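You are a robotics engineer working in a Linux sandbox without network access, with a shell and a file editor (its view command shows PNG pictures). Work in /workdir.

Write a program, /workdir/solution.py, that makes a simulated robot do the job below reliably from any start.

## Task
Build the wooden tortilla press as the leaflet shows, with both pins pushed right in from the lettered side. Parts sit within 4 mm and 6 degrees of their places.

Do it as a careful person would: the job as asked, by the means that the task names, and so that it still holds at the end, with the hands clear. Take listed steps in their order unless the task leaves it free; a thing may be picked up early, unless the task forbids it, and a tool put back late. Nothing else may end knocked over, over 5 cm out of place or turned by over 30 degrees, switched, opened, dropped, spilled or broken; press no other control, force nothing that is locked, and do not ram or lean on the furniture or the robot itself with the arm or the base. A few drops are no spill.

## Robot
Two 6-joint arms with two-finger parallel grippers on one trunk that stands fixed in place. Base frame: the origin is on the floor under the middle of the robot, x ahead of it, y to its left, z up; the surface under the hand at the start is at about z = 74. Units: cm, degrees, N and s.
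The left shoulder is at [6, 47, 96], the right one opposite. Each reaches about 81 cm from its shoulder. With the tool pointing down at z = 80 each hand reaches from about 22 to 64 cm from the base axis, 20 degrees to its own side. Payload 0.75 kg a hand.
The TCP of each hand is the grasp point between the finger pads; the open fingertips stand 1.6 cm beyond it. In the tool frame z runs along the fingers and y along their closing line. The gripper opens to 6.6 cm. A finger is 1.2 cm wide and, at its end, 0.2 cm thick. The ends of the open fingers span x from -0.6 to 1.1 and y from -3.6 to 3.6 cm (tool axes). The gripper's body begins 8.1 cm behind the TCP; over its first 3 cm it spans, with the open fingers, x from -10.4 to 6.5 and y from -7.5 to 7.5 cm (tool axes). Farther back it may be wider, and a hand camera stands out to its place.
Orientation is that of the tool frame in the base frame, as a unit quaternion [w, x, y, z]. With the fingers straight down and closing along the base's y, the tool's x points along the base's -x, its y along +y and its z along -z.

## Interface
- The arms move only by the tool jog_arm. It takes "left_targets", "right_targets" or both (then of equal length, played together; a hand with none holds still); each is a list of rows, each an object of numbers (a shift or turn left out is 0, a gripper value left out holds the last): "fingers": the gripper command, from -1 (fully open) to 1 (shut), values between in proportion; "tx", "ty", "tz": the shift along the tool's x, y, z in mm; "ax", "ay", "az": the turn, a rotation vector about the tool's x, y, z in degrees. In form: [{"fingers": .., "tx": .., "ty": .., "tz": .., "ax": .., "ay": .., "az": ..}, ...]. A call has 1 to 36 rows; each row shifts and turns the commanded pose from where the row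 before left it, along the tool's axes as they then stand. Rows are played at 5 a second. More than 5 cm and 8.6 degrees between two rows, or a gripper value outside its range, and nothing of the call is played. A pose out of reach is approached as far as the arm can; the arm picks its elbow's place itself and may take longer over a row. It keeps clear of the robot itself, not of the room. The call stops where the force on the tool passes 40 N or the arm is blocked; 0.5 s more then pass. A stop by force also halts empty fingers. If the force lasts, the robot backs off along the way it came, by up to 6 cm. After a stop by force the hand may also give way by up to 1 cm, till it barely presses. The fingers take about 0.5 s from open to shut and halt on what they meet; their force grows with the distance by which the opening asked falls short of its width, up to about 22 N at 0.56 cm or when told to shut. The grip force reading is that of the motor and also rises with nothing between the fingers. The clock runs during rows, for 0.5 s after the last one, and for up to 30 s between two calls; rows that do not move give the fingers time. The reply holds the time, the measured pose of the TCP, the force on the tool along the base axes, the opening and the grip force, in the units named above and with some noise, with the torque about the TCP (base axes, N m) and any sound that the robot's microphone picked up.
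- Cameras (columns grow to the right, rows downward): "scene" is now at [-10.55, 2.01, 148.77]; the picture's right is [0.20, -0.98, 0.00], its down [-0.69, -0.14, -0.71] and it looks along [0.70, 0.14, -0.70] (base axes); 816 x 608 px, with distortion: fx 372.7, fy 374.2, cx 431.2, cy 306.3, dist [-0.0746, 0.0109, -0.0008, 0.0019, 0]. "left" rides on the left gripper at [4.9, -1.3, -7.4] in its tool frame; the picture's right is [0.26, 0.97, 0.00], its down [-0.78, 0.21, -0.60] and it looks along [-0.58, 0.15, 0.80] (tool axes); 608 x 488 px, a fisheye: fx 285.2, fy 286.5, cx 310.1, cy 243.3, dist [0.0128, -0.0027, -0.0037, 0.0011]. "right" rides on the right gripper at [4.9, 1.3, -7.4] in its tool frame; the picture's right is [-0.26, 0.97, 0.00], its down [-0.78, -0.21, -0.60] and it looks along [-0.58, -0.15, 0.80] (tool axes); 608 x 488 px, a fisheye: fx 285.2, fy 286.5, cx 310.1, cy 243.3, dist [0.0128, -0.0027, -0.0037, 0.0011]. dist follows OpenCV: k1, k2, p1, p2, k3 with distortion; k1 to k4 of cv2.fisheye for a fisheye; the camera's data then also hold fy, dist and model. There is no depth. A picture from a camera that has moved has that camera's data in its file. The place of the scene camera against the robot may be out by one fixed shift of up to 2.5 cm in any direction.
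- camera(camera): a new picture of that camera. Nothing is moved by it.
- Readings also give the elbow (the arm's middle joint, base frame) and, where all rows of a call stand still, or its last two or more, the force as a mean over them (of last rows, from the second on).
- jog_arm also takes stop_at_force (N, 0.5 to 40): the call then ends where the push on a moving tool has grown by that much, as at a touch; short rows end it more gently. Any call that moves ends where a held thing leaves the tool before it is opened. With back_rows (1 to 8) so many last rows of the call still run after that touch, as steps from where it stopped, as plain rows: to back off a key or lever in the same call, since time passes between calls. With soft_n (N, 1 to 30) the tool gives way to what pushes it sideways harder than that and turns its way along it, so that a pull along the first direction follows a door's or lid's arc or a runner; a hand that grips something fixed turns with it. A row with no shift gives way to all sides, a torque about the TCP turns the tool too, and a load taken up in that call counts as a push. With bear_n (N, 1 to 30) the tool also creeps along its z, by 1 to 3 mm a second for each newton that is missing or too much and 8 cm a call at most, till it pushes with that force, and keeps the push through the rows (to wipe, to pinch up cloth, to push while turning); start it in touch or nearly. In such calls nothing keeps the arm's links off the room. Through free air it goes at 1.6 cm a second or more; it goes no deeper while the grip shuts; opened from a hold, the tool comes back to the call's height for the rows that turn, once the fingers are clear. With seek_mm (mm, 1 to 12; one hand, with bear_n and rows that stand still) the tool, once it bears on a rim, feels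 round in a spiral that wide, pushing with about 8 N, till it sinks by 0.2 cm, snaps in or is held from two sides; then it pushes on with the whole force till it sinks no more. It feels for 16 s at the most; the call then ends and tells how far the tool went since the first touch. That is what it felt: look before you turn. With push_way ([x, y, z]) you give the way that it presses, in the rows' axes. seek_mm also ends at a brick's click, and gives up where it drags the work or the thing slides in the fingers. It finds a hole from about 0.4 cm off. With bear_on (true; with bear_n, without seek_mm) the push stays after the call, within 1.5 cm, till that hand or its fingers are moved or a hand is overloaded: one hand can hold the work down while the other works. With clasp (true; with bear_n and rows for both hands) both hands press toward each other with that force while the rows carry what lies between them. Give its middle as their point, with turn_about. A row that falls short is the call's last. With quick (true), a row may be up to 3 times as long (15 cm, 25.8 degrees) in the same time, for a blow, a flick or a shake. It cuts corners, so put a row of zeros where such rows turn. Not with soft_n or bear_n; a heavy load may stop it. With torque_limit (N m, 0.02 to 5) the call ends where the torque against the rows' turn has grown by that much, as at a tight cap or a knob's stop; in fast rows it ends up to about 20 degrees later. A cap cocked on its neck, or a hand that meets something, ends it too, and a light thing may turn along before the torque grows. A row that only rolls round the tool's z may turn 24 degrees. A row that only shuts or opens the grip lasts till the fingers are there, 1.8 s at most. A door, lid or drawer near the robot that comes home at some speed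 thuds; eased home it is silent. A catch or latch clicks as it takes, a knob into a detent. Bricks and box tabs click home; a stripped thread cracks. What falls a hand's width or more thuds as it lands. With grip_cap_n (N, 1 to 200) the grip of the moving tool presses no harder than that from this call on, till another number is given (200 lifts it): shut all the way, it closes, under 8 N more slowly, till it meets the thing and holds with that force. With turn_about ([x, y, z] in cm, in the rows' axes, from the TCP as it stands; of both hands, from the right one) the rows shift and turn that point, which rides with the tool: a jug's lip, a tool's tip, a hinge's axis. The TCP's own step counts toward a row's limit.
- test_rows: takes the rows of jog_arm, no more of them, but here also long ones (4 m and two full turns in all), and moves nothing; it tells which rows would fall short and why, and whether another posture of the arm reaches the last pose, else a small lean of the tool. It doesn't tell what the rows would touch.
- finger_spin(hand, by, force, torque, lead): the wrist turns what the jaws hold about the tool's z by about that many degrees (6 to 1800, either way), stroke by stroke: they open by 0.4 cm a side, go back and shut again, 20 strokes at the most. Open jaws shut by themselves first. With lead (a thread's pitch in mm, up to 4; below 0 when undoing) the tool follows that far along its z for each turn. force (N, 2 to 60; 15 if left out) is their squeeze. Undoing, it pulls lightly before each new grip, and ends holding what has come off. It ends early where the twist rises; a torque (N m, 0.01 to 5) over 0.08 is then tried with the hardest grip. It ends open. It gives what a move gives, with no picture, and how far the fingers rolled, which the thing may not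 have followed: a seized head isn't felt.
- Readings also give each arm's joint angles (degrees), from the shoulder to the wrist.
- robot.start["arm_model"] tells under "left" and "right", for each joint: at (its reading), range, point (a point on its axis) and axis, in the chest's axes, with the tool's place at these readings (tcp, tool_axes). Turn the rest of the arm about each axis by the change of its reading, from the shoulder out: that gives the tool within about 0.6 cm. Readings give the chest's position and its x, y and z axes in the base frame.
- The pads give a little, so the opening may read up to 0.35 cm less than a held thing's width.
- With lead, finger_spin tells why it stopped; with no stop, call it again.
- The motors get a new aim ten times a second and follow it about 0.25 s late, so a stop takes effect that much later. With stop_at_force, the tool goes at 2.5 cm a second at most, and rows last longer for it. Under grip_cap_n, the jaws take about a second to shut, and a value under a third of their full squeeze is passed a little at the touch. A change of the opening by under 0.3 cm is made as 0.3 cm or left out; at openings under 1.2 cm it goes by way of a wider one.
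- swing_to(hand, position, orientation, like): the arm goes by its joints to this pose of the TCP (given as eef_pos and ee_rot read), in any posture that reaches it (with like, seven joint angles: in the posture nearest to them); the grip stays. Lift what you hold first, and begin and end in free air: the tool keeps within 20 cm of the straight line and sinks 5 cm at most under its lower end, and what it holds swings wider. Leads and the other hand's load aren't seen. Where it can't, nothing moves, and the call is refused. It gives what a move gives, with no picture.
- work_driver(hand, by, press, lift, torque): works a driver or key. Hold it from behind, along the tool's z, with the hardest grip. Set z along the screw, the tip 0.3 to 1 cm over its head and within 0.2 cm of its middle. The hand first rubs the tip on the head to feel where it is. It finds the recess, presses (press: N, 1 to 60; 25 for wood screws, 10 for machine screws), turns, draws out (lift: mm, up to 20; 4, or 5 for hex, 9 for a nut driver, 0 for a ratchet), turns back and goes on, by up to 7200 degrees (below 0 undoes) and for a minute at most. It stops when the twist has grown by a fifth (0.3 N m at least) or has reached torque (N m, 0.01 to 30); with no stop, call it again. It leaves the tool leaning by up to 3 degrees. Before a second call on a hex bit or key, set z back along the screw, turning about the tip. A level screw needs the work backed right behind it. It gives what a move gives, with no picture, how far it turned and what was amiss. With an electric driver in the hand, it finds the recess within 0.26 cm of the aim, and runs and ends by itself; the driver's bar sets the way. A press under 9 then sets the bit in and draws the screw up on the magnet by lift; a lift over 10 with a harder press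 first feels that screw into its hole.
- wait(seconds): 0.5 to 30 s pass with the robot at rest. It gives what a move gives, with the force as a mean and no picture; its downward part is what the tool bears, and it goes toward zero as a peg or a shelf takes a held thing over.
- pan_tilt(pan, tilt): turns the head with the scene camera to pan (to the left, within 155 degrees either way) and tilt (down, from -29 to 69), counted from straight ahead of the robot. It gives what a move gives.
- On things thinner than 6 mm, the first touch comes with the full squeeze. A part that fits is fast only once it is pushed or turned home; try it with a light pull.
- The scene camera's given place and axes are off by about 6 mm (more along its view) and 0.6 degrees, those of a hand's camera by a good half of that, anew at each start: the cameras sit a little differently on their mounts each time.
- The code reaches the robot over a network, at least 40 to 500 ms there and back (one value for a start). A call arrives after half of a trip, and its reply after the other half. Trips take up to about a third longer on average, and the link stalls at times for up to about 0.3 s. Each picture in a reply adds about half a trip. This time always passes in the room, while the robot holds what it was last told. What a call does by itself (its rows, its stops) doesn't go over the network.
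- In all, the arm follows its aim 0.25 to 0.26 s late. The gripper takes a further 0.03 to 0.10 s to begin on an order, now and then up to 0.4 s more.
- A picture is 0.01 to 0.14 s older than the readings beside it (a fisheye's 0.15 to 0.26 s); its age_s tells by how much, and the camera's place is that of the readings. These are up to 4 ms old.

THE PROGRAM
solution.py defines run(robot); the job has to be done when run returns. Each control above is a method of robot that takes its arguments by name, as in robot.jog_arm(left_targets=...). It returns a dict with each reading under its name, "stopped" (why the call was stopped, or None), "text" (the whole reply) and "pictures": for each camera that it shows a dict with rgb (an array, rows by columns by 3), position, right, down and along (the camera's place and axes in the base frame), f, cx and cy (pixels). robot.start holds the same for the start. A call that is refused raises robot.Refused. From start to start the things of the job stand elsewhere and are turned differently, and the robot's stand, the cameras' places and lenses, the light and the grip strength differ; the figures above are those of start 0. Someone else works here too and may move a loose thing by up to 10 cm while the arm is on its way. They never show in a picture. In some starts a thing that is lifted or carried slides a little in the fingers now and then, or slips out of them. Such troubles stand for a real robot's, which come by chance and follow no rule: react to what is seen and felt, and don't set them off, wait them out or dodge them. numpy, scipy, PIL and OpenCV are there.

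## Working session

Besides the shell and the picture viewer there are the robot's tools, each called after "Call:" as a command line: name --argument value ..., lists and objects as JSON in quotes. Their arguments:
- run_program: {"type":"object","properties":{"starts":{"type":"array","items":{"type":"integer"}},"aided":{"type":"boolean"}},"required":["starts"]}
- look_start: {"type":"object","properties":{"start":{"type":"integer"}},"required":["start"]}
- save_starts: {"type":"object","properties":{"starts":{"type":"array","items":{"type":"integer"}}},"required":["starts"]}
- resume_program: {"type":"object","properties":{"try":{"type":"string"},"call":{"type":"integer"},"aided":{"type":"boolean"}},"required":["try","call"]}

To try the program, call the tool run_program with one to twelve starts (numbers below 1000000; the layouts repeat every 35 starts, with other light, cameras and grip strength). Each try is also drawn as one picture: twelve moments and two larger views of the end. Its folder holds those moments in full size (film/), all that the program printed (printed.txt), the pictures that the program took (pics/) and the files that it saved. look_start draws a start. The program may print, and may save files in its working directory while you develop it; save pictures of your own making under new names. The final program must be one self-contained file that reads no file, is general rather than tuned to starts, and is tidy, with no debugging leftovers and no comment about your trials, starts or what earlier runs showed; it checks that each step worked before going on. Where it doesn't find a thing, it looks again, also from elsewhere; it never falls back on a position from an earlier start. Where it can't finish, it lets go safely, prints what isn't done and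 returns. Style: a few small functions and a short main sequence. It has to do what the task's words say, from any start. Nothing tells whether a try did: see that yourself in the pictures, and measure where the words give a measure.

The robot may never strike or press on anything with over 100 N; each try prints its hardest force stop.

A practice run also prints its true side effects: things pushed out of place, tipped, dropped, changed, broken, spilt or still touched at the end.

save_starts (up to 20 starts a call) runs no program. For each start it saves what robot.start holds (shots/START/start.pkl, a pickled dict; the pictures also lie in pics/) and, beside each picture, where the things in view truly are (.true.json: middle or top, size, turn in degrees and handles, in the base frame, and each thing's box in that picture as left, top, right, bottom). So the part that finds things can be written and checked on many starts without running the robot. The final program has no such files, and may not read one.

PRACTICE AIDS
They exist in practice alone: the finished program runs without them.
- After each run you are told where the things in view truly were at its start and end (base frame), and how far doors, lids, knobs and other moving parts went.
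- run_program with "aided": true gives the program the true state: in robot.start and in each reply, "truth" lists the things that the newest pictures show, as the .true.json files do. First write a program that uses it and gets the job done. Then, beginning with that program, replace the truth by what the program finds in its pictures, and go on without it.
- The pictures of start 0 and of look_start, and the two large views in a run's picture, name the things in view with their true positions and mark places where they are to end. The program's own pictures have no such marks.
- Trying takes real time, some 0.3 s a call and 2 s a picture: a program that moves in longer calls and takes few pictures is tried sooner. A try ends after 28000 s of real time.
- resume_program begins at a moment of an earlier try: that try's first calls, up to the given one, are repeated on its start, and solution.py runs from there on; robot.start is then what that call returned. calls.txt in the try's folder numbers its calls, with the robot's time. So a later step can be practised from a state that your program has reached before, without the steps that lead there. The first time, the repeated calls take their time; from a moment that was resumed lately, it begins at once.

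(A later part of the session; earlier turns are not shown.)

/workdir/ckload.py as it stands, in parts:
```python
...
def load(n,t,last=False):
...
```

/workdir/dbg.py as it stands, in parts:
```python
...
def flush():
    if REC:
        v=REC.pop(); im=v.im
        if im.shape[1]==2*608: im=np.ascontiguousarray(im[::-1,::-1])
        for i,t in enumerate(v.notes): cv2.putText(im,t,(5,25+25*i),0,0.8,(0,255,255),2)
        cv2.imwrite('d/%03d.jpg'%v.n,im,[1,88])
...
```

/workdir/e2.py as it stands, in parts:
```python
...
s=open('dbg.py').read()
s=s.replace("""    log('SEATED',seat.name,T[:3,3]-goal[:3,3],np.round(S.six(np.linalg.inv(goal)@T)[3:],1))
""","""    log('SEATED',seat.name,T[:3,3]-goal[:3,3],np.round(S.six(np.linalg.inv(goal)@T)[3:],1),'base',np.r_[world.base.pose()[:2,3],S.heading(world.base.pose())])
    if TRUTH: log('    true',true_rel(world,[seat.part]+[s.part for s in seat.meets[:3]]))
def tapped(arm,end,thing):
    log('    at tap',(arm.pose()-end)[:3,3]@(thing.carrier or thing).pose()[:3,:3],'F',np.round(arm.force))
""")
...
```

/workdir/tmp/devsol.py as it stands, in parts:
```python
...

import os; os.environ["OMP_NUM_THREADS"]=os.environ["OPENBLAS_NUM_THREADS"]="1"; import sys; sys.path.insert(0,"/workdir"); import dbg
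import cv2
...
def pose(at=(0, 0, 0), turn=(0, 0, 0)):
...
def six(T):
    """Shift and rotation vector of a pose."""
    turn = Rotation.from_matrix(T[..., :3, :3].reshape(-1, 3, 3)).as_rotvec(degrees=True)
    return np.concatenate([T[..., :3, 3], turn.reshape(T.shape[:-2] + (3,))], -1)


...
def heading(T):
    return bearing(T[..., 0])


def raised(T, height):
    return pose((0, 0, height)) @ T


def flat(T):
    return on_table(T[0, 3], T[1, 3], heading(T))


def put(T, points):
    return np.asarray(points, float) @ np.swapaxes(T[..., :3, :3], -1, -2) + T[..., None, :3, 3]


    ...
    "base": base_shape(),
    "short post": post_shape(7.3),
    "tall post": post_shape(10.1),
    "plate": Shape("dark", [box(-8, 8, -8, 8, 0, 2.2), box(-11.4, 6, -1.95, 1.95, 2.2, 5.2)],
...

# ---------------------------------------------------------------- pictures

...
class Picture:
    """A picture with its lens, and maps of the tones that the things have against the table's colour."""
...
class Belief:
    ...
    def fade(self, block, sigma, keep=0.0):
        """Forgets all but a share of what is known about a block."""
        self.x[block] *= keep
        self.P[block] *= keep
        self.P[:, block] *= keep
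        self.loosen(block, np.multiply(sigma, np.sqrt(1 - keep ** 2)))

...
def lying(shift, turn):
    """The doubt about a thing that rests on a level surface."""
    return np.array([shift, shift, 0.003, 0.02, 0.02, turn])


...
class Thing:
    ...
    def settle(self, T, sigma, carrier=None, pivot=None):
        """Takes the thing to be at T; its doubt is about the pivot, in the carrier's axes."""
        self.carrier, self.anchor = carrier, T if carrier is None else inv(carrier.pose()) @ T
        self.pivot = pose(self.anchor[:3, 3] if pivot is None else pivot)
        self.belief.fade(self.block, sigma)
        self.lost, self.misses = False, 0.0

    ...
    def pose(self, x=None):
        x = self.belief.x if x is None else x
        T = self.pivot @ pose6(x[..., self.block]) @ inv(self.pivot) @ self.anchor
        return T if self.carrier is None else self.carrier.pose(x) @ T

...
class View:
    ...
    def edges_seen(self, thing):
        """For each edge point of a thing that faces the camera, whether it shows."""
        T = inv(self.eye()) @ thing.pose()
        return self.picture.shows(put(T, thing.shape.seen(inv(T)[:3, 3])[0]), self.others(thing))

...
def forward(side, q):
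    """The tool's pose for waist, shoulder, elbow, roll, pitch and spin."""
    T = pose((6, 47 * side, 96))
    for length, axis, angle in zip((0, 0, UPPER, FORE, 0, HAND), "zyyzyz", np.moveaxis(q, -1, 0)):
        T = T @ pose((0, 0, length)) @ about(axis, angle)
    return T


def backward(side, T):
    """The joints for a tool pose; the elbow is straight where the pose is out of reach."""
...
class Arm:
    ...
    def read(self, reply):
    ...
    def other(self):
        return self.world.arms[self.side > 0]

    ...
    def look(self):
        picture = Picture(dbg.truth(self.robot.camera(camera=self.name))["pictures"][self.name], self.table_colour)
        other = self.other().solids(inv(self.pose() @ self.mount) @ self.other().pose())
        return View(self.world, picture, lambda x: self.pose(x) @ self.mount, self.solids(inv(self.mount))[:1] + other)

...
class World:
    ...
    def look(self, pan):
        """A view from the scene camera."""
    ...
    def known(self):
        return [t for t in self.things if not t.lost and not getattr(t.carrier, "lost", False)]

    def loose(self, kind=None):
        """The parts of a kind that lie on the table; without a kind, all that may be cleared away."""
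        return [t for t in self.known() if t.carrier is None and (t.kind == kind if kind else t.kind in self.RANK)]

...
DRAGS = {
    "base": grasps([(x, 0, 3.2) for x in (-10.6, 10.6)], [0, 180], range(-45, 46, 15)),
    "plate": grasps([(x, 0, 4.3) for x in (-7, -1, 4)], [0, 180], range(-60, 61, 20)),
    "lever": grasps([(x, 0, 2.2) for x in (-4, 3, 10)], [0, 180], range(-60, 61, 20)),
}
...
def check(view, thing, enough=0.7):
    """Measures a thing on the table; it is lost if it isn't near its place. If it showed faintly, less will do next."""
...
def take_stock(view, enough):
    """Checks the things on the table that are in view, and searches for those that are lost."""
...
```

View /workdir/tmp/a.png

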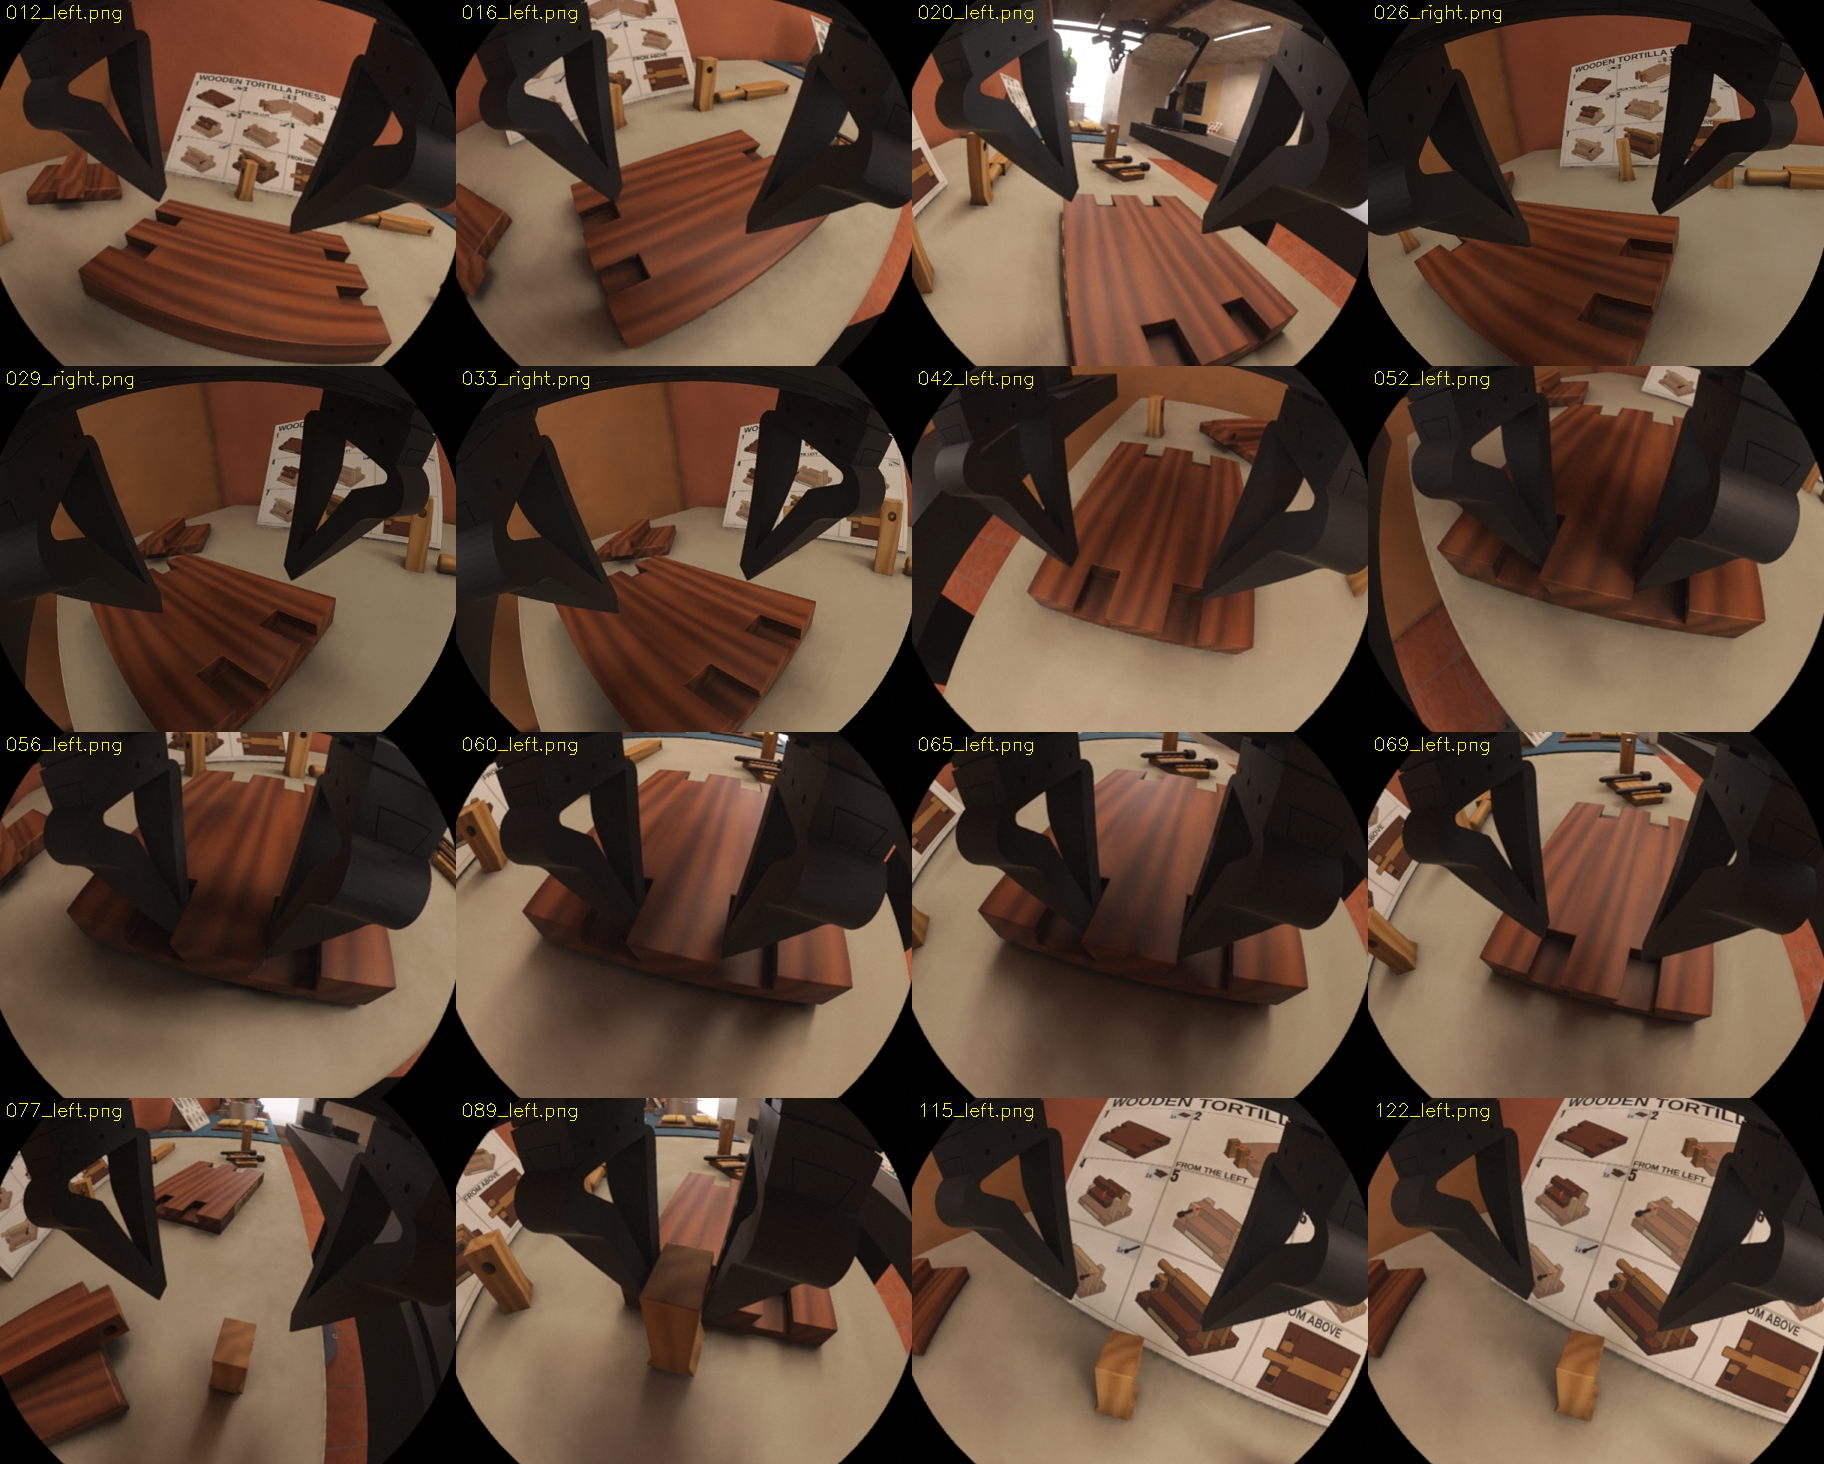

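```bash
cd /workdir && cat > t90.py <<'EOF'
# scripted replay of try 046_start249 from its pictures
import os; os.environ["OMP_NUM_THREADS"]=os.environ["OPENBLAS_NUM_THREADS"]="1"
import sys,pickle,json,glob,cv2,numpy as np
sys.path.insert(0,'/workdir/tmp'); sys.path.insert(0,'/workdir')
import devsol as S, dbg
run='046_start249'; dbg.S=S; dbg.SAVE=False
st=pickle.load(open('shots/249/start.pkl','rb'))
def pic(n):
    f=glob.glob(f'/workdir/runs/{run}/pics/{n}*.png')[0]
    d=json.load(open(f[:-4]+'.json')); d['rgb']=cv2.imread(f)[...,::-1].copy(); return d,f[:-4].split('_')[-1]
for c in('left','right','scene'): st['pictures'][c]=pic('000_'+c)[0]
os.makedirs(f'tmp/rp{sys.argv[1]}/d',exist_ok=True); os.chdir('tmp/rp'+sys.argv[1]); open('log.txt','w')
class R:
    start=st; cur=None
    def camera(s,camera): return dict(pictures={camera:s.cur})
    def pan_tilt(s,**k): pass
r=R(); w=S.World(r)
nom={a.name:np.linalg.inv(S.forward(a.side,a.q))@S.Picture(st['pictures'][a.name]).pose for a in w.arms}
def park(a): a.q=S.backward(a.side,S.pose((30,55*a.side,105))@S.DOWN)
def at(n,k=1):
    r.cur,c=pic('%03d'%n); dbg.NOW[0]=n
    if c=='scene':
        for a in w.arms: park(a)
        return None
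    a=w.arms[c=='right']; park(a.other()); b=a.q
    a.q=S.backward(a.side,S.Picture(r.cur,a.table_colour).pose@np.linalg.inv(nom[c])); w.belief.fade(a.slack,a.SLACK*k,0.93*np.exp(-abs(a.q-b).max()/25))
    return a
def show(n):
    x=w.belief.x; B=w.base.pose(); print(n,'L',x[w.arms[0].offsets],'R',x[w.arms[1].offsets],'head',x[w.head],'base',np.r_[B[:2,3],S.heading(B)],flush=True)
def see(v,t,e=0.7):
    try: S.see(v,t,e)
    except S.Trouble as e: print('TROUBLE',e)
def scene(n): at(n); S.take_stock(w.look(0),0.8); show(n)
scene(7)
for n in 12,16,20,26,29,33:
    a=at(n); v=a.look(); see(v,w.base)
    for t in w.known():
        if t.kind not in('base','leaflet') and v.edges_seen(t).mean()>0.7: S.check(v,t)
    show(n)
scene(37)
for n in 42,44: a=at(n); see(a.look(),w.base); show(n)
g=min(S.DRAGS['base'],key=lambda g:np.linalg.norm(S.six(np.linalg.inv(S.raised(w.base.pose()@g,3.5))@a.pose())))
for n in 52,56,60,62,65:
    a=at(n,2.5); a.opening=3.75
    w.base.settle(S.flat(a.pose()@np.linalg.inv(g)),S.lying(0.4,4),pivot=(*a.pose()[:2,3],S.TABLE)); see(a.look(),w.base,0.6); show(n)
a=at(69); a.opening=4.95; w.base.settle(S.flat(w.base.pose()),S.lying(0.5,2)); see(a.look(),w.base); show(69); a.opening=6.6
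scene(73)
for t in w.known(): print(t.kind,S.put(t.pose(),[t.shape.middle])[0],round(S.heading(t.pose())))
def near(k,p): return min(w.loose(k),key=lambda t:np.linalg.norm(t.pose()[:2,3]-p))
for n,k,p in (77,'short post',(30,46)),(79,'short post',(30,46)),(115,'short post',(61,22)),(161,'tall post',(34,-25)),(167,'tall post',(34,-25)),(218,'tall post',(60,5)):
    a=at(n); t=near(k,p); b=t.pose(); see(a.look(),t); print('change',S.six(np.linalg.inv(b)@t.pose())); show(n); t.lost=False
dbg.flush()
EOF
(timeout 280 python3 t90.py 1 > tmp/r1.txt 2>&1 &) ; timeout 280 python3 t90.py 2 > tmp/r2.txt 2>&1; sleep 3; cat tmp/r1.txt; tail -22 tmp/r2.txt; grep mount tmp/rp1/log.txt tmp/rp2/log.txt
```

```text
7 L [-0. -0. -0. -0. -0. -0.] R [-0. -0. -0. -0. -0. -0.] head [ 0.15  0.    0.04 -0.47  0.18 -0.32] base [ 39.36  20.79 -90.6 ]
12 L [ 0.54  0.17  0.04  2.78  0.85 -1.39] R [-0. -0. -0. -0. -0. -0.] head [ 0.19 -0.36  0.07 -0.49  0.24 -0.19] base [ 39.36  20.32 -90.63]
16 L [ 0.81 -0.1   0.2   3.21  0.57 -1.27] R [-0. -0. -0. -0. -0. -0.] head [ 0.36 -0.4   0.15 -0.5   0.33 -0.22] base [ 39.46  20.37 -90.61]
20 L [ 0.48 -0.23  0.44  2.93  0.73 -1.59] R [-0. -0. -0. -0. -0. -0.] head [ 0.04 -0.45  0.17 -0.51  0.24 -0.32] base [ 39.02  20.22 -90.24]
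26 L [ 0.83 -0.44  0.74  3.02  0.64 -1.39] R [-3.12  0.01  0.45  0.77  0.04  1.35] head [ 0.1  -0.19  0.16 -0.5   0.23 -0.32] base [ 38.99  20.6  -90.15]
29 L [ 0.62 -0.52  0.87  3.06  0.59 -1.3 ] R [-2.64  0.05  0.44 -0.3   0.62  2.77] head [-0.15 -0.01  0.15 -0.5   0.48 -0.08] base [ 37.64  22.69 -90.15]
33 L [ 0.64 -0.54  0.89  3.07  0.58 -1.3 ] R [-2.66  0.11  0.37 -0.19  0.61  2.66] head [-0.15  0.    0.15 -0.5   0.47 -0.09] base [ 37.71  22.74 -90.04]
37 L [ 0.64 -0.57  0.96  3.09  0.52 -1.27] R [-2.55  0.11  0.24 -0.01  0.82  2.33] head [-0.36  0.25  0.33 -0.45  0.69 -0.05] base [ 35.27  25.27 -89.65]
42 L [ 0.59 -0.39  0.7   2.98  0.58 -1.31] R [-2.64  0.05  0.36  0.03  0.8   2.21] head [-0.3   0.04  0.33 -0.45  0.61 -0.12] base [ 35.26  25.14 -89.48]
44 L [ 0.56 -0.37  0.66  2.95  0.6  -1.35] R [-2.65  0.03  0.4   0.04  0.79  2.18] head [-0.3  -0.02  0.33 -0.45  0.58 -0.15] base [ 35.24  25.1  -89.47]
52 L [ 0.56 -0.33  0.61  2.95  0.62 -1.38] R [-2.66  0.02  0.41  0.05  0.78  2.14] head [-0.28 -0.06  0.33 -0.45  0.56 -0.17] base [  36.76   21.92 -147.22]
56 L [ 0.53 -0.33  0.59  2.95  0.6  -1.4 ] R [-2.68  0.    0.45  0.05  0.77  2.14] head [-0.26 -0.08  0.33 -0.44  0.57 -0.17] base [ 39.31  20.25 153.51]
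60 L [ 0.52 -0.26  0.53  2.91  0.57 -1.39] R [-2.71 -0.02  0.5   0.06  0.76  2.1 ] head [-0.24 -0.14  0.34 -0.44  0.56 -0.18] base [40.07 15.82 92.97]
62 L [ 0.52 -0.21  0.49  2.88  0.55 -1.39] R [-2.73 -0.03  0.51  0.07  0.76  2.08] head [-0.23 -0.16  0.34 -0.44  0.56 -0.19] base [39.78 13.65 77.85]
65 L [ 0.51 -0.18  0.48  2.86  0.54 -1.38] R [-2.73 -0.04  0.53  0.07  0.75  2.08] head [-0.23 -0.17  0.34 -0.45  0.56 -0.19] base [39.25 13.4  75.49]
TROUBLE the base is not where it was
69 L [ 0.51 -0.18  0.48  2.86  0.54 -1.38] R [-2.73 -0.04  0.53  0.07  0.75  2.08] head [-0.23 -0.17  0.34 -0.45  0.56 -0.19] base [39.25 13.4  75.49]
73 L [ 0.52 -0.18  0.48  2.86  0.54 -1.38] R [-2.73 -0.04  0.53  0.07  0.75  2.07] head [-0.28 -0.17  0.44 -0.45  0.57 -0.19] base [39.43 13.34 75.53]
base [39.43 13.34 75.4 ] 76
leaflet [75.91 21.85 87.25] 2
pin rest [ 34.86 -10.57  74.8 ] -67
plate [47.82 51.01 76.6 ] 44
lever [ 61.49 -11.03  75.3 ] -88
tall post [ 34.52 -23.92  79.05] 177
short post [29.95 47.21 77.65] 85
pin [33.53 -7.63 76.2 ] 24
tall post [60.27  5.75 79.05] 90
short post [61.9  22.82 77.65] 21
pin [ 36.04 -13.52  76.2 ] 23
change [-0.45  0.77 -0.   -0.    0.    0.72]
77 L [ 0.48  0.1   0.18  2.83  0.61 -1.38] R [-2.81 -0.03  0.51  0.09  0.77  2.03] head [-1.05 -0.57  0.44 -0.45  0.54 -0.22] base [38.64 12.97 75.57]
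change [-0.08 -0.04 -0.   -0.   -0.   -0.04]
79 L [ 0.48  0.19  0.12  2.81  0.62 -1.37] R [-2.83 -0.03  0.5   0.09  0.77  2.02] head [-1.02 -0.62  0.44 -0.45  0.54 -0.22] base [38.67 12.93 75.58]
TROUBLE the short post is not where it was
change [ 0. -0.  0.  0. -0.  0.]
115 L [ 0.48  0.19  0.12  2.81  0.62 -1.37] R [-2.83 -0.03  0.5   0.09  0.77  2.02] head [-1.02 -0.62  0.44 -0.45  0.54 -0.22] base [38.67 12.93 75.58]
change [-0.99  1.87 -0.   -0.01 -0.01  1.41]
161 L [ 0.43  0.2   0.1   2.81  0.62 -1.38] R [-2.69  0.56 -0.39 -0.2   1.38  2.74] head [-0.13 -2.52  0.45 -0.45  0.55 -0.21] base [39.56 11.01 75.56]
change [-0.07  0.04 -0.   -0.   -0.    0.22]
167 L [ 0.41  0.2   0.1   2.81  0.62 -1.38] R [-2.65  0.61 -0.46 -0.31  1.45  2.91] head [-0.08 -2.51  0.45 -0.45  0.56 -0.2 ] base [39.62 11.   75.54]
TROUBLE the tall post is not where it was
change [ 0. -0.  0.  0.  0. -0.]
218 L [ 0.41  0.2   0.1   2.81  0.62 -1.38] R [-2.65  0.61 -0.46 -0.31  1.45  2.91] head [-0.08 -2.51  0.45 -0.45  0.56 -0.2 ] base [39.62 11.   75.54]
plate [47.82 51.01 76.6 ] 44
lever [ 61.49 -11.03  75.3 ] -88
tall post [ 34.52 -23.92  79.05] 177
short post [29.95 47.2  77.65] 85
pin [33.53 -7.63 76.2 ] 24
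tall post [60.27  5.75 79.05] 90
short post [61.9  22.82 77.65] 21
pin [ 36.04 -13.52  76.2 ] 23
change [-0.45  0.77 -0.   -0.    0.    0.7 ]
77 L [ 0.48  0.11  0.17  2.83  0.62 -1.39] R [-2.81 -0.03  0.51  0.08  0.77  2.03] head [-1.05 -0.56  0.44 -0.45  0.55 -0.22] base [38.65 12.96 75.57]
change [-0.08 -0.04 -0.   -0.   -0.   -0.03]
79 L [ 0.48  0.2   0.11  2.81  0.62 -1.38] R [-2.83 -0.03  0.5   0.09  0.77  2.03] head [-1.01 -0.61  0.44 -0.45  0.54 -0.23] base [38.68 12.93 75.58]
TROUBLE the short post is not where it was
change [-0.  0. -0.  0. -0.  0.]
115 L [ 0.48  0.2   0.11  2.81  0.62 -1.38] R [-2.83 -0.03  0.5   0.09  0.77  2.03] head [-1.01 -0.61  0.44 -0.45  0.54 -0.23] base [38.68 12.93 75.58]
change [-0.99  1.87 -0.   -0.01 -0.01  1.42]
161 L [ 0.43  0.21  0.1   2.8   0.63 -1.39] R [-2.69  0.56 -0.39 -0.21  1.37  2.75] head [-0.13 -2.51  0.45 -0.45  0.55 -0.22] base [39.56 11.01 75.57]
change [-0.06  0.04 -0.   -0.   -0.    0.21]
167 L [ 0.41  0.21  0.1   2.8   0.63 -1.38] R [-2.65  0.61 -0.46 -0.31  1.45  2.91] head [-0.08 -2.51  0.45 -0.45  0.57 -0.21] base [39.62 11.   75.55]
TROUBLE the tall post is not where it was
change [ 0. -0.  0.  0. -0.  0.]
218 L [ 0.41  0.21  0.1   2.8   0.63 -1.38] R [-2.65  0.61 -0.46 -0.31  1.45  2.91] head [-0.08 -2.51  0.45 -0.45  0.57 -0.21] base [39.62 11.   75.55]
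tmp/rp1/log.txt:   0.0 left mount 0.94 [-0.4  -0.23  0.01 -1.32 -0.62 -0.42]
tmp/rp1/log.txt:   0.0 right mount 0.94 [-0.03  0.    0.5   1.59  0.37  0.42]
tmp/rp2/log.txt:   0.0 left mount 0.94 [-0.4  -0.23  0.01 -1.35 -0.6  -0.46]
tmp/rp2/log.txt:   0.0 right mount 0.94 [-0.03  0.    0.5   1.59  0.35  0.42]
```

```bash
cd /workdir && grep -n "def get_bearings" -A 14 src/*.py; grep -n "def run(robot)" -A 32 src/g_job.py; grep -n "def doubt_head" -B 14 -A 7 src/*.py; grep -n "self.offsets = " -B 8 -A 4 src/d_arm.py; grep -E "INSPECT|TROUBLE|poke|SEATED" -A1 runs/047_start254/log.txt | grep -v "pic " | cut -c1-330 | tail -40
```

```text
src/g_job.py:117:def get_bearings(world):
src/g_job.py-118-    """Each hand looks at the base from three sides, which tells the errors of its arm and the lettered side."""
src/g_job.py-119-    for view in views_round(world, grid([-11, 0, 11], [-8.7, 8.7], [1.5, 3]), (180, 130, 70)):
src/g_job.py-120-        see(view, world.base)
src/g_job.py-121-        for thing in world.known():
src/g_job.py-122-            if thing.kind not in ("base", "leaflet") and view.edges_seen(thing).mean() > 0.7:
src/g_job.py-123-                check(view, thing)
src/g_job.py-124-    world.site = world.base.pose()
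src/g_job.py-125-
src/g_job.py-126-
src/g_job.py-127-def inspect(world):
src/g_job.py-128-    """Measures anew how all the parts sit in the press."""
src/g_job.py-129-    for part in world.seated():
src/g_job.py-130-        part.loosen(PLAY[part.kind])
src/g_job.py-131-    for view in views_round(world, grid([-12, 12], [-6.7, 4.5], [4, 9]), (170, 100)):
551:def run(robot):
552-    dbg.start(robot)  #D
553-    world = dbg.restore(robot) or World(robot)  #D
554-    #F world = World(robot)
555-    troubles = []
556-    for steps_left in range(80, -1, -1):
557-        try:
558-            withdraw(world)
559-            dbg.checkpoint(world)  #D
560-            hopeless = steps_left < 3 or len(troubles) > 15 or any(troubles.count(t) > 4 for t in troubles)
561-            if hopeless or not next_step(world):
562-                break
563-        except (Trouble, robot.Refused) as trouble:
564-            print(trouble)
565-            dbg.log("TROUBLE", trouble)  #D
566-            arm = max(world.arms, key=lambda a: a.time)
567-            arm.shunned.append((arm.q, troubles.count(str(trouble))))
568-            troubles.append(str(trouble))
569-    left = [seat.name for seat in world.seats if seat.part is None or seat.fault() > 1]
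570-    print("Not done: " + ", ".join(left) if left else "The press is built.")
571-    dbg.finish(world)  #D
src/e_survey.py-28-            "base", "leaflet", "pin rest", "plate", "lever", *["tall post", "short post", "pin"] * 2)]
src/e_survey.py-29-        self.base, self.site, self.table, self.lettered, self.inspected = self.things[0], None, None, 0.0, False
src/e_survey.py-30-        self.head = self.belief.block([1.5, 1.5, 1.5, 0.5, 0.5, 0.5])
src/e_survey.py-31-
src/e_survey.py-32-    def look(self, pan):
src/e_survey.py-33-        """A view from the scene camera."""
src/e_survey.py-34-        self.robot.pan_tilt(pan=pan, tilt=42)
src/e_survey.py-35-        picture = Picture(dbg.truth(self.robot.camera(camera="scene"))["pictures"]["scene"])
src/e_survey.py-36-        self.belief.loosen(self.head, [0.1, 0.1, 0.1, 0.05, 0.05, 0.05])
src/e_survey.py-37-        if self.table is None:
src/e_survey.py-38-            self.table = find_table(picture)
src/e_survey.py-39-        return View(self, picture, lambda x: pose(x[..., self.head][..., :3]) @ picture.pose
src/e_survey.py-40-                    @ pose(turn=x[..., self.head][..., 3:]))
src/e_survey.py-41-
src/e_survey.py:42:    def doubt_head(self):
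src/e_survey.py-43-        """Allows that the scene camera is out by a shift, and with it all that it has placed on the table."""
src/e_survey.py-44-        starts = np.array([self.head.start, *(t.block.start for t in self.things if t.carrier is None)])
src/e_survey.py-45-        for rows in starts, starts + 1:
src/e_survey.py-46-            self.belief.P[np.ix_(rows, rows)] += 1.5 ** 2
src/e_survey.py-47-
src/e_survey.py-48-    def known(self):
src/e_survey.py-49-        return [t for t in self.things if not t.lost and not getattr(t.carrier, "lost", False)]
59-
60-class Arm:
61-    """One arm with its camera. Poses are the true ones, as far as the filter knows them."""
62-    SLACK = np.array([0.06, 0.06, 0.06, 0.15, 0.15, 0.15])
63-
64-    def __init__(self, world, name):
65-        self.world, self.robot, self.belief, self.name = world, world.robot, world.belief, name
66-        self.side = 1 if name == "left" else -1
67:        self.offsets = self.belief.block([1, 0.8, 0.85, 2.4, 1.7, 2.2])
68-        self.skew = self.belief.block([0.15, 0.15, 0.2, 0.35, 0.35, 0.3])
69-        self.slack = self.belief.block(self.SLACK)
70-        self.drift, self.bias, self.load = np.zeros(6), np.zeros((2, 6)), None
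71-        self.mass, self.origin, self.shut, self.shunned = 0.0, None, False, []
--
 630.6 poke pin 1 [ 0.01 -5.93 -0.13] ('left', array([  0.01, -12.43,  -0.08]))
--
 657.5 SEATED pin 1 [-0.06 -2.77  0.11] [0.2 0.9 0.3] base [ 46.56   7.57 -90.  ]
 657.5     true pi -9.90 -3.30 6.40 (e 0.02 -0.07 0.15) y1 t91 | sh -9.90 -3.10 4.80 (e 0.06 0.07 0.06) y-0 t0 | pl -1.80 0.10 5.40 (e 0.08 0.13 -0.00) y-0 t0 | sh -9.90 3.10 4.80 (e 0.07 0.19 0.02) y0 t0
--
 662.3 poke pin 1 [-0.08 -2.77  0.05] ('left', array([ -0.03, -12.49,  -0.18]))
--
 687.5 SEATED pin 1 [-0.13  0.06 -0.04] [ 0.1 -0.1 -0.6] base [ 46.62   7.54 -90.06]
 687.5     true pi -9.90 -0.60 6.40 (e 0.01 0.06 0.06) y-0 t90 | sh -9.90 -3.10 4.80 (e 0.03 0.05 0.07) y-0 t0 | pl -1.80 0.10 5.40 (e 0.08 0.16 -0.01) y-0 t0 | sh -9.90 3.10 4.80 (e 0.06 0.19 0.02) y0 t0
--
 692.4 poke plate [-0.02  0.26 -0.01] ('left', array([ 17.38,  38.18, 172.07]))
 704.1     lag left [-0.31 -1.09  2.38  0.28 -1.24  0.32] F [-12.6   9.    0.4] q [-37.  71.  21. -24.  84. 150.]
--
 724.3 SEATED plate [-0.22  0.03 -0.  ] [ 0.   0.  -0.1] base [ 46.66   7.53 -90.46]
 724.3     true pl -1.80 0.10 5.40 (e -0.12 -0.07 -0.00) y-0 t0 | sh -9.90 3.10 4.80 (e 0.05 0.15 0.03) y0 t0 | sh -9.90 -3.20 4.80 (e 0.01 0.12 0.07) y-0 t0 | ta 9.80 3.10 6.20 (e 0.08 0.09 0.02) y0 t0
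--
 733.8 poke tall post 2 [ 0.2  -0.04  0.  ] ('right', array([ 15.27, -16.13,  88.75]))
--
 756.9 SEATED tall post 2 [ 0.08 -0.04  0.02] [ 0.1  0.  -0.4] base [ 46.7    7.62 -90.21]
 756.9     true ta 9.90 -3.20 6.20 (e -0.01 0.01 0.07) y-0 t0
--
 863.9 SEATED lever [ 0.06 -0.03  0.  ] [-0.   0.  -0.2] base [ 46.67   7.78 -90.13]
 863.9     true le -1.60 -0.20 9.30 (e 0.11 0.17 0.00) y-0 t0 | ta 9.80 3.10 6.20 (e 0.10 0.16 0.04) y0 t0 | ta 9.80 -3.20 6.30 (e 0.06 0.07 0.00) y-0 t0
--
 933.4 SEATED pin 2 [-0.03 -5.72 -0.28] [ 0.4 -2.5 -0.5] base [ 46.62   7.76 -90.25]
 933.4     true pi 9.70 -6.50 9.10 (e 0.10 0.18 0.07) y-1 t93 | ta 9.80 -3.20 6.20 (e 0.08 0.11 0.06) y-0 t0 | le -1.60 0.00 9.30 (e 0.04 0.13 0.01) y1 t0 | ta 9.80 3.30 6.30 (e 0.09 0.10 -0.02) y0 t2
--
 944.3 poke pin 2 [ 0.   -5.72 -0.13] ('right', array([  0.19, -12.66,  -0.28]))
--
 972.7 SEATED pin 2 [ 0.2  -3.39 -0.14] [-0.  0.  2.] base [ 46.89   7.76 -88.8 ]
 972.7     true pi 9.96 -4.15 9.20 (e -0.09 0.16 -0.04) y2 t92 | ta 10.05 -4.35 6.20 (e -0.18 1.34 0.06) y-2 t0 | le -1.23 -0.76 9.30 (e -0.44 0.89 0.01) y-1 t0 | ta 10.28 2.14 6.30 (e -0.44 1.21 -0.03) y-2 t2
--
 978.5 poke pin 2 [ 0.08 -3.39 -0.14] ('right', array([  0.38, -12.66,   1.17]))
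--
1008.0 SEATED pin 2 [-0.02  0.17 -0.05] [-0.1  0.1  0. ] base [ 47.34   7.9  -87.8 ]
1008.0     true pi 9.89 -0.45 9.30 (e -0.11 0.02 -0.06) y0 t91 | ta 9.90 -3.05 6.20 (e -0.06 0.04 0.05) y0 t0 | le -1.50 0.05 9.30 (e -0.09 0.12 0.00) y2 t0 | ta 9.92 3.36 6.30 (e -0.11 0.05 -0.03) y1 t2
--
1047.2 INSPECT short1 0.38 short2 0.41 tall1 0.58 tall2 0.35 plate 0.43 pin1 0.38 lever 0.44 pin2 0.35
1047.2     true sh -9.80 3.14 4.80 (e -0.08 0.12 -0.02) y0 t0 | sh -9.82 -3.16 4.80 (e -0.13 0.09 0.04) y0 t0 | ta 9.83 3.46 6.30 (e -0.00 -0.08 -0.03) y0 t2 | ta 9.90 -3.05 6.20 (e -0.06 0.03 0.07) y0 t0 | pl -1.80 -0.04 5.40 (e -0.05 0.08 -0.06) y0 t0 | pi -9.83 -0.66 6.50 (e -0.11 0.12 -0.02) y0 t90 | le -1.50 0.05 9.30 (e -0
```

```bash
cd /workdir && grep -h "INSPECT" runs/0[3-4]*/log.txt | cut -c1-200 | grep pin2 | awk '{print $(NF-4), $NF}' | sort -n | tail -8; for f in runs/0[2-4]*/log.txt; do grep -c "INSPECT" $f; done | wc -l; grep "pic " runs/047_start254/log.txt | grep " pin " | awk '$1>600' | cut -c1-140 | grep -v rest | tail -45
```

```text
0.47 0.23
0.48 0.50
0.51 0.27
0.60 0.15
0.60 0.21
0.60 0.29
0.66 0.65
0.70 0.37
110
 756.9       pic 172 pin 0.95 n 35 e [ 0.01  0.    0.01  0.01 -0.01  0.08] sd [0.03 0.04 0.03 1.18 0.47 0.57]
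 762.7       pic 173 pin 0.95 n 118 e [ 0.01  0.   -0.    0.    0.01 -0.04] sd [0.08 0.05 0.12 0.17 0.17 0.33]
 810.3       pic 176 pin 0.95 n 118 e [-0.03  0.02 -0.01 -0.    0.02 -0.03] sd [0.08 0.05 0.12 0.17 0.17 0.33]
 843.9       pic 181 pin 0.94 n 38 e [ 0.02 -0.01  0.02  0.04  0.07  0.05] sd [0.04 0.04 0.03 1.18 0.48 0.58]
 843.9       pic 180 pin 0.95 n 25 e [ 0.01  0.01  0.02  0.01 -0.13  0.25] sd [0.02 0.03 0.04 1.19 0.46 0.42]
 847.1       pic 183 pin 0.95 n 38 e [0.01 0.   0.02 0.03 0.07 0.01] sd [0.04 0.03 0.03 1.18 0.44 0.44]
 847.1       pic 182 pin 0.95 n 32 e [ 0.01 -0.01 -0.02 -0.03 -0.01  0.05] sd [0.02 0.03 0.03 1.18 0.42 0.36]
 849.7       pic 185 pin 0.95 n 38 e [0.01 0.   0.01 0.04 0.06 0.01] sd [0.04 0.03 0.03 1.18 0.41 0.39]
 849.7       pic 184 pin 0.95 n 31 e [ 0.01  0.01  0.01  0.02 -0.04 -0.01] sd [0.02 0.03 0.03 1.19 0.41 0.34]
 852.3       pic 187 pin 0.95 n 38 e [ 0.01 -0.    0.01  0.03  0.04  0.01] sd [0.03 0.03 0.03 1.18 0.38 0.36]
 852.3       pic 186 pin 0.95 n 34 e [-0.    0.    0.01  0.02 -0.04 -0.01] sd [0.02 0.03 0.03 1.18 0.38 0.32]
 855.7       pic 189 pin 0.95 n 38 e [ 0.01  0.    0.01  0.03  0.03 -0.  ] sd [0.03 0.03 0.02 1.17 0.36 0.34]
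 855.7       pic 188 pin 0.95 n 36 e [-0.   -0.01  0.01  0.01 -0.05 -0.07] sd [0.02 0.03 0.03 1.18 0.36 0.32]
 858.0       pic 191 pin 0.95 n 38 e [ 0.01  0.01  0.01  0.03  0.03 -0.  ] sd [0.03 0.03 0.02 1.17 0.34 0.32]
 858.0       pic 190 pin 0.95 n 37 e [ 0.   -0.02  0.02  0.02 -0.07 -0.1 ] sd [0.02 0.02 0.03 1.18 0.34 0.3 ]
 863.9       pic 193 pin 0.95 n 38 e [ 0.    0.01  0.01  0.04  0.02 -0.  ] sd [0.03 0.03 0.02 1.16 0.32 0.31]
 863.9       pic 192 pin 0.95 n 35 e [ 0.01  0.01  0.    0.02 -0.01 -0.02] sd [0.02 0.02 0.03 1.17 0.33 0.27]
 876.4       pic 194 pin 0.95 n 118 e [ 0.01 -0.01 -0.01 -0.    0.02 -0.01] sd [0.09 0.06 0.14 0.18 0.18 0.33]
 883.1       pic 195 pin 0.91 n 116 e [ 0.03  0.27  0.03  0.04 -0.16 -0.07] sd [0.02 0.01 0.05 0.21 0.18 0.12]
 885.2       pic 196 pin 0.92 n 114 e [-0.    0.02  0.03 -0.01 -0.19  0.24] sd [0.02 0.01 0.04 0.21 0.17 0.11]
 892.9       pic 197 pin 0.91 n 112 e [-0.01 -0.08  0.03 -0.02 -0.08  0.82] sd [0.02 0.01 0.04 1.02 0.28 0.1 ]
 903.2       pic 199 pin 0.85 n 99 e [ 0.07 -0.03 -0.14 -0.33  2.29  0.11] sd [0.03 0.06 0.03 1.05 0.25 0.25]
 908.2       pic 201 pin 0.90 n 91 e [ 0.01 -0.02 -0.02 -0.21  0.43  0.01] sd [0.04 0.05 0.03 1.06 0.24 0.23]
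 910.7       pic 203 pin 0.89 n 85 e [-0.03 -0.02  0.01 -0.25  0.14 -0.02] sd [0.05 0.06 0.03 1.08 0.26 0.24]
 913.1       pic 205 pin 0.90 n 90 e [ 0.   -0.02 -0.04 -0.21 -0.05 -0.01] sd [0.04 0.07 0.03 1.09 0.24 0.25]
 917.9       pic 207 pin 0.92 n 91 e [-0.02 -0.02 -0.01 -0.24  0.02 -0.02] sd [0.04 0.06 0.03 1.11 0.24 0.24]
 920.8       pic 209 pin 0.91 n 91 e [ 0.   -0.02 -0.02 -0.25 -0.01 -0.03] sd [0.04 0.06 0.03 1.12 0.24 0.23]
 923.6       pic 211 pin 0.91 n 74 e [-0.04 -0.02  0.01 -0.22 -0.02 -0.03] sd [0.05 0.06 0.03 1.14 0.29 0.25]
 925.9       pic 213 pin 0.90 n 66 e [ 0.   -0.03 -0.01 -0.21 -0.04  0.  ] sd [0.05 0.07 0.03 1.16 0.33 0.26]
 928.3       pic 215 pin 0.90 n 58 e [ 0.01 -0.03  0.02 -0.2   0.12  0.01] sd [0.05 0.06 0.03 1.17 0.36 0.26]
 933.4       pic 216 pin 0.94 n 82 e [ 0.21  0.09 -0.4   0.68  0.26 -0.68] sd [0.03 0.01 0.09 2.28 1.6  0.24]
 933.4       pic 217 pin 0.92 n 80 e [-0.07  0.01  0.1  -0.21 -2.75  0.14] sd [0.03 0.05 0.02 2.26 0.34 0.28]
 933.4       pic 216 pin 0.95 n 29 e [ 0.   -0.   -0.    0.    0.01  0.  ] sd [0.03 0.04 0.04 1.16 0.33 0.29]
 952.1       pic 219 pin 0.93 n 81 e [-0.03  0.01  0.01  0.86  0.02  0.09] sd [0.03 0.01 0.04 2.14 0.38 0.18]
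 972.7       pic 220 pin 0.95 n 68 e [ 0.51 -0.21 -0.05 -0.03  0.08  2.07] sd [0.07 0.02 0.11 2.38 2.13 0.49]
 972.7       pic 220 pin 0.95 n 32 e [-0.02 -0.   -0.02  0.02 -0.06  0.  ] sd [0.03 0.03 0.03 1.16 0.35 0.29]
 985.9       pic 222 pin 0.94 n 64 e [-0.04  0.02  0.02  0.14  0.49 -0.16] sd [0.05 0.01 0.08 2.35 1.86 0.36]
 985.9       pic 222 pin 0.95 n 34 e [-0.02  0.   -0.02  0.01 -0.04  0.02] sd [0.03 0.03 0.03 1.16 0.33 0.29]
1008.0       pic 223 pin 0.95 n 44 e [ 1.36  0.1  -0.   -0.09  0.07  0.03] sd [0.07 0.03 0.12 1.32 1.29 0.95]
1008.0       pic 223 pin 0.95 n 31 e [-0.   -0.   -0.01 -0.01 -0.01  0.  ] sd [0.02 0.03 0.03 1.15 0.34 0.28]
1021.7       pic 225 pin 0.89 n 40 e [ 0.04 -0.05  0.01 -0.02  0.18  0.15] sd [0.09 0.03 0.09 1.44 1.36 0.91]
1030.5       pic 226 pin 0.93 n 39 e [-0.05 -0.04  0.06 -0.08  0.05 -0.94] sd [0.03 0.04 0.03 1.43 0.64 0.74]
1041.5       pic 227 pin 0.92 n 37 e [-0.01  0.03  0.01  0.07 -0.11  0.24] sd [0.03 0.02 0.04 1.42 0.63 0.66]
1047.2       pic 228 pin 0.95 n 41 e [-0.02 -0.01 -0.03  0.02  0.   -0.01] sd [0.03 0.08 0.04 1.3  0.45 0.64]
1047.2       pic 228 pin 0.94 n 38 e [-0.01 -0.03  0.    0.03 -0.49  0.4 ] sd [0.02 0.02 0.02 1.41 0.45 0.43]
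```

```bash
cd /workdir && rm -rf src_046 && cp -r src src_046 && grep -n "def haul" -A 34 src/g_job.py && python3 - <<'EOF'
import re,glob,numpy as np
s=[]
for f in glob.glob('runs/0[2-4]*/log.txt'):
    L=open(f).read().split('\n'); ck=False
    for l in L:
        if 'CHECKPOINT' in l: ck=True; continue
        m=re.search(r'pic \d+ base ([\d.]+) n (\d+)',l)
        if m and ck and int(m.group(2))>400: s.append((float(m.group(1)),f)); ck=False
        elif 'pic' in l: ck=False
v=np.array([a for a,_ in s]); print(len(v),np.percentile(v,[1,3,5,10,50])); print(sorted(s)[:25])
EOF
```

```text
216:def haul(arm, thing, grasp, poses):
217-    """Slides a thing that the hand holds through these poses; False if it doesn't follow."""
218-    arm.slide(*raised(poses @ grasp, 0.15), free=False)
219-    thing.settle(flat(arm.pose() @ inv(grasp)), lying(0.4, 4), pivot=(*arm.pose()[:2, 3], TABLE))
220-    see(arm.look(), thing, 0.6)
221-    slip = six(inv(thing.pose() @ grasp) @ arm.pose())
222-    dbg.log("  slip", slip, six(inv(poses[-1]) @ thing.pose()))  #D
223-    return norm(slip[:3]) < 1.5 and norm(slip[3:]) < 12
224-
225-
226-def drag(arm, thing, grasp, route):
227-    """Slides a thing along a route, a stretch at a time, and at last by as much as it lags behind."""
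228-    take_hold(arm, thing, grasp)
229-    steps = six(inv(route[:-1]) @ route[1:])
230-    route = np.vstack([route[1:-1] @ pose6((steps[1:] - steps[:-1]) / 4), route[-1:]])
231-    if all(haul(arm, thing, grasp, route[start:start + 4]) for start in range(0, len(route), 4)):
232-        beyond = route[-1:] @ inv(thing.pose()) @ route[-1]
233-        if strain(arm.joints(beyond[0] @ grasp)) < 1.5:
234-            haul(arm, thing, grasp, beyond)
235-    arm.slide(thing.pose() @ grasp, free=False)
236-    release(arm)
237-    thing.settle(flat(thing.pose()), lying(0.5, 2))
238-    see(arm.look(), thing)
239-    dbg.log("  dragged", six(inv(route[-1]) @ thing.pose()))  #D
240-
241-
242-def shove(thing, arm, first, last, rise=0.0):
243-    """Pushes a thing with shut fingers, in short rising taps so that it can right itself in between."""
244-    reference = thing.carrier or thing
245-    before = reference.pose()
246-    arm.other().park()
247-    arm.grip(OPEN)
248-    arm.travel(raised(first, 5))
249-    see(arm.look(), thing)
250-    arm.grip(0)
654 [0.8553 0.87   0.88   0.89   0.93  ]
[(0.51, 'runs/032_start118/log.txt'), (0.53, 'runs/035_start153/log.txt'), (0.73, 'runs/034_start140/log.txt'), (0.79, 'runs/034_start140/log.txt'), (0.8, 'runs/034_start140/log.txt'), (0.85, 'runs/024_start104/log.txt'), (0.85, 'runs/024_start104/log.txt'), (0.86, 'runs/021_start50/log.txt'), (0.86, 'runs/021_start50/log.txt'), (0.86, 'runs/021_start50/log.txt'), (0.86, 'runs/021_start53/log.txt'), (0.86, 'runs/022_start60/log.txt'), (0.86, 'runs/024_start104/log.txt'), (0.86, 'runs/024_start104/log.txt'), (0.87, 'runs/021_start50/log.txt'), (0.87, 'runs/021_start50/log.txt'), (0.87, 'runs/022_start60/log.txt'), (0.87, 'runs/022_start68/log.txt'), (0.87, 'runs/022_start68/log.txt'), (0.87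, 'runs/022_start68/log.txt'), (0.87, 'runs/032_start120/log.txt'), (0.87, 'runs/032_start120/log.txt'), (0.87, 'runs/032_start120/log.txt'), (0.87, 'runs/032_start120/log.txt'), (0.87, 'runs/047_start249/log.txt')]
```

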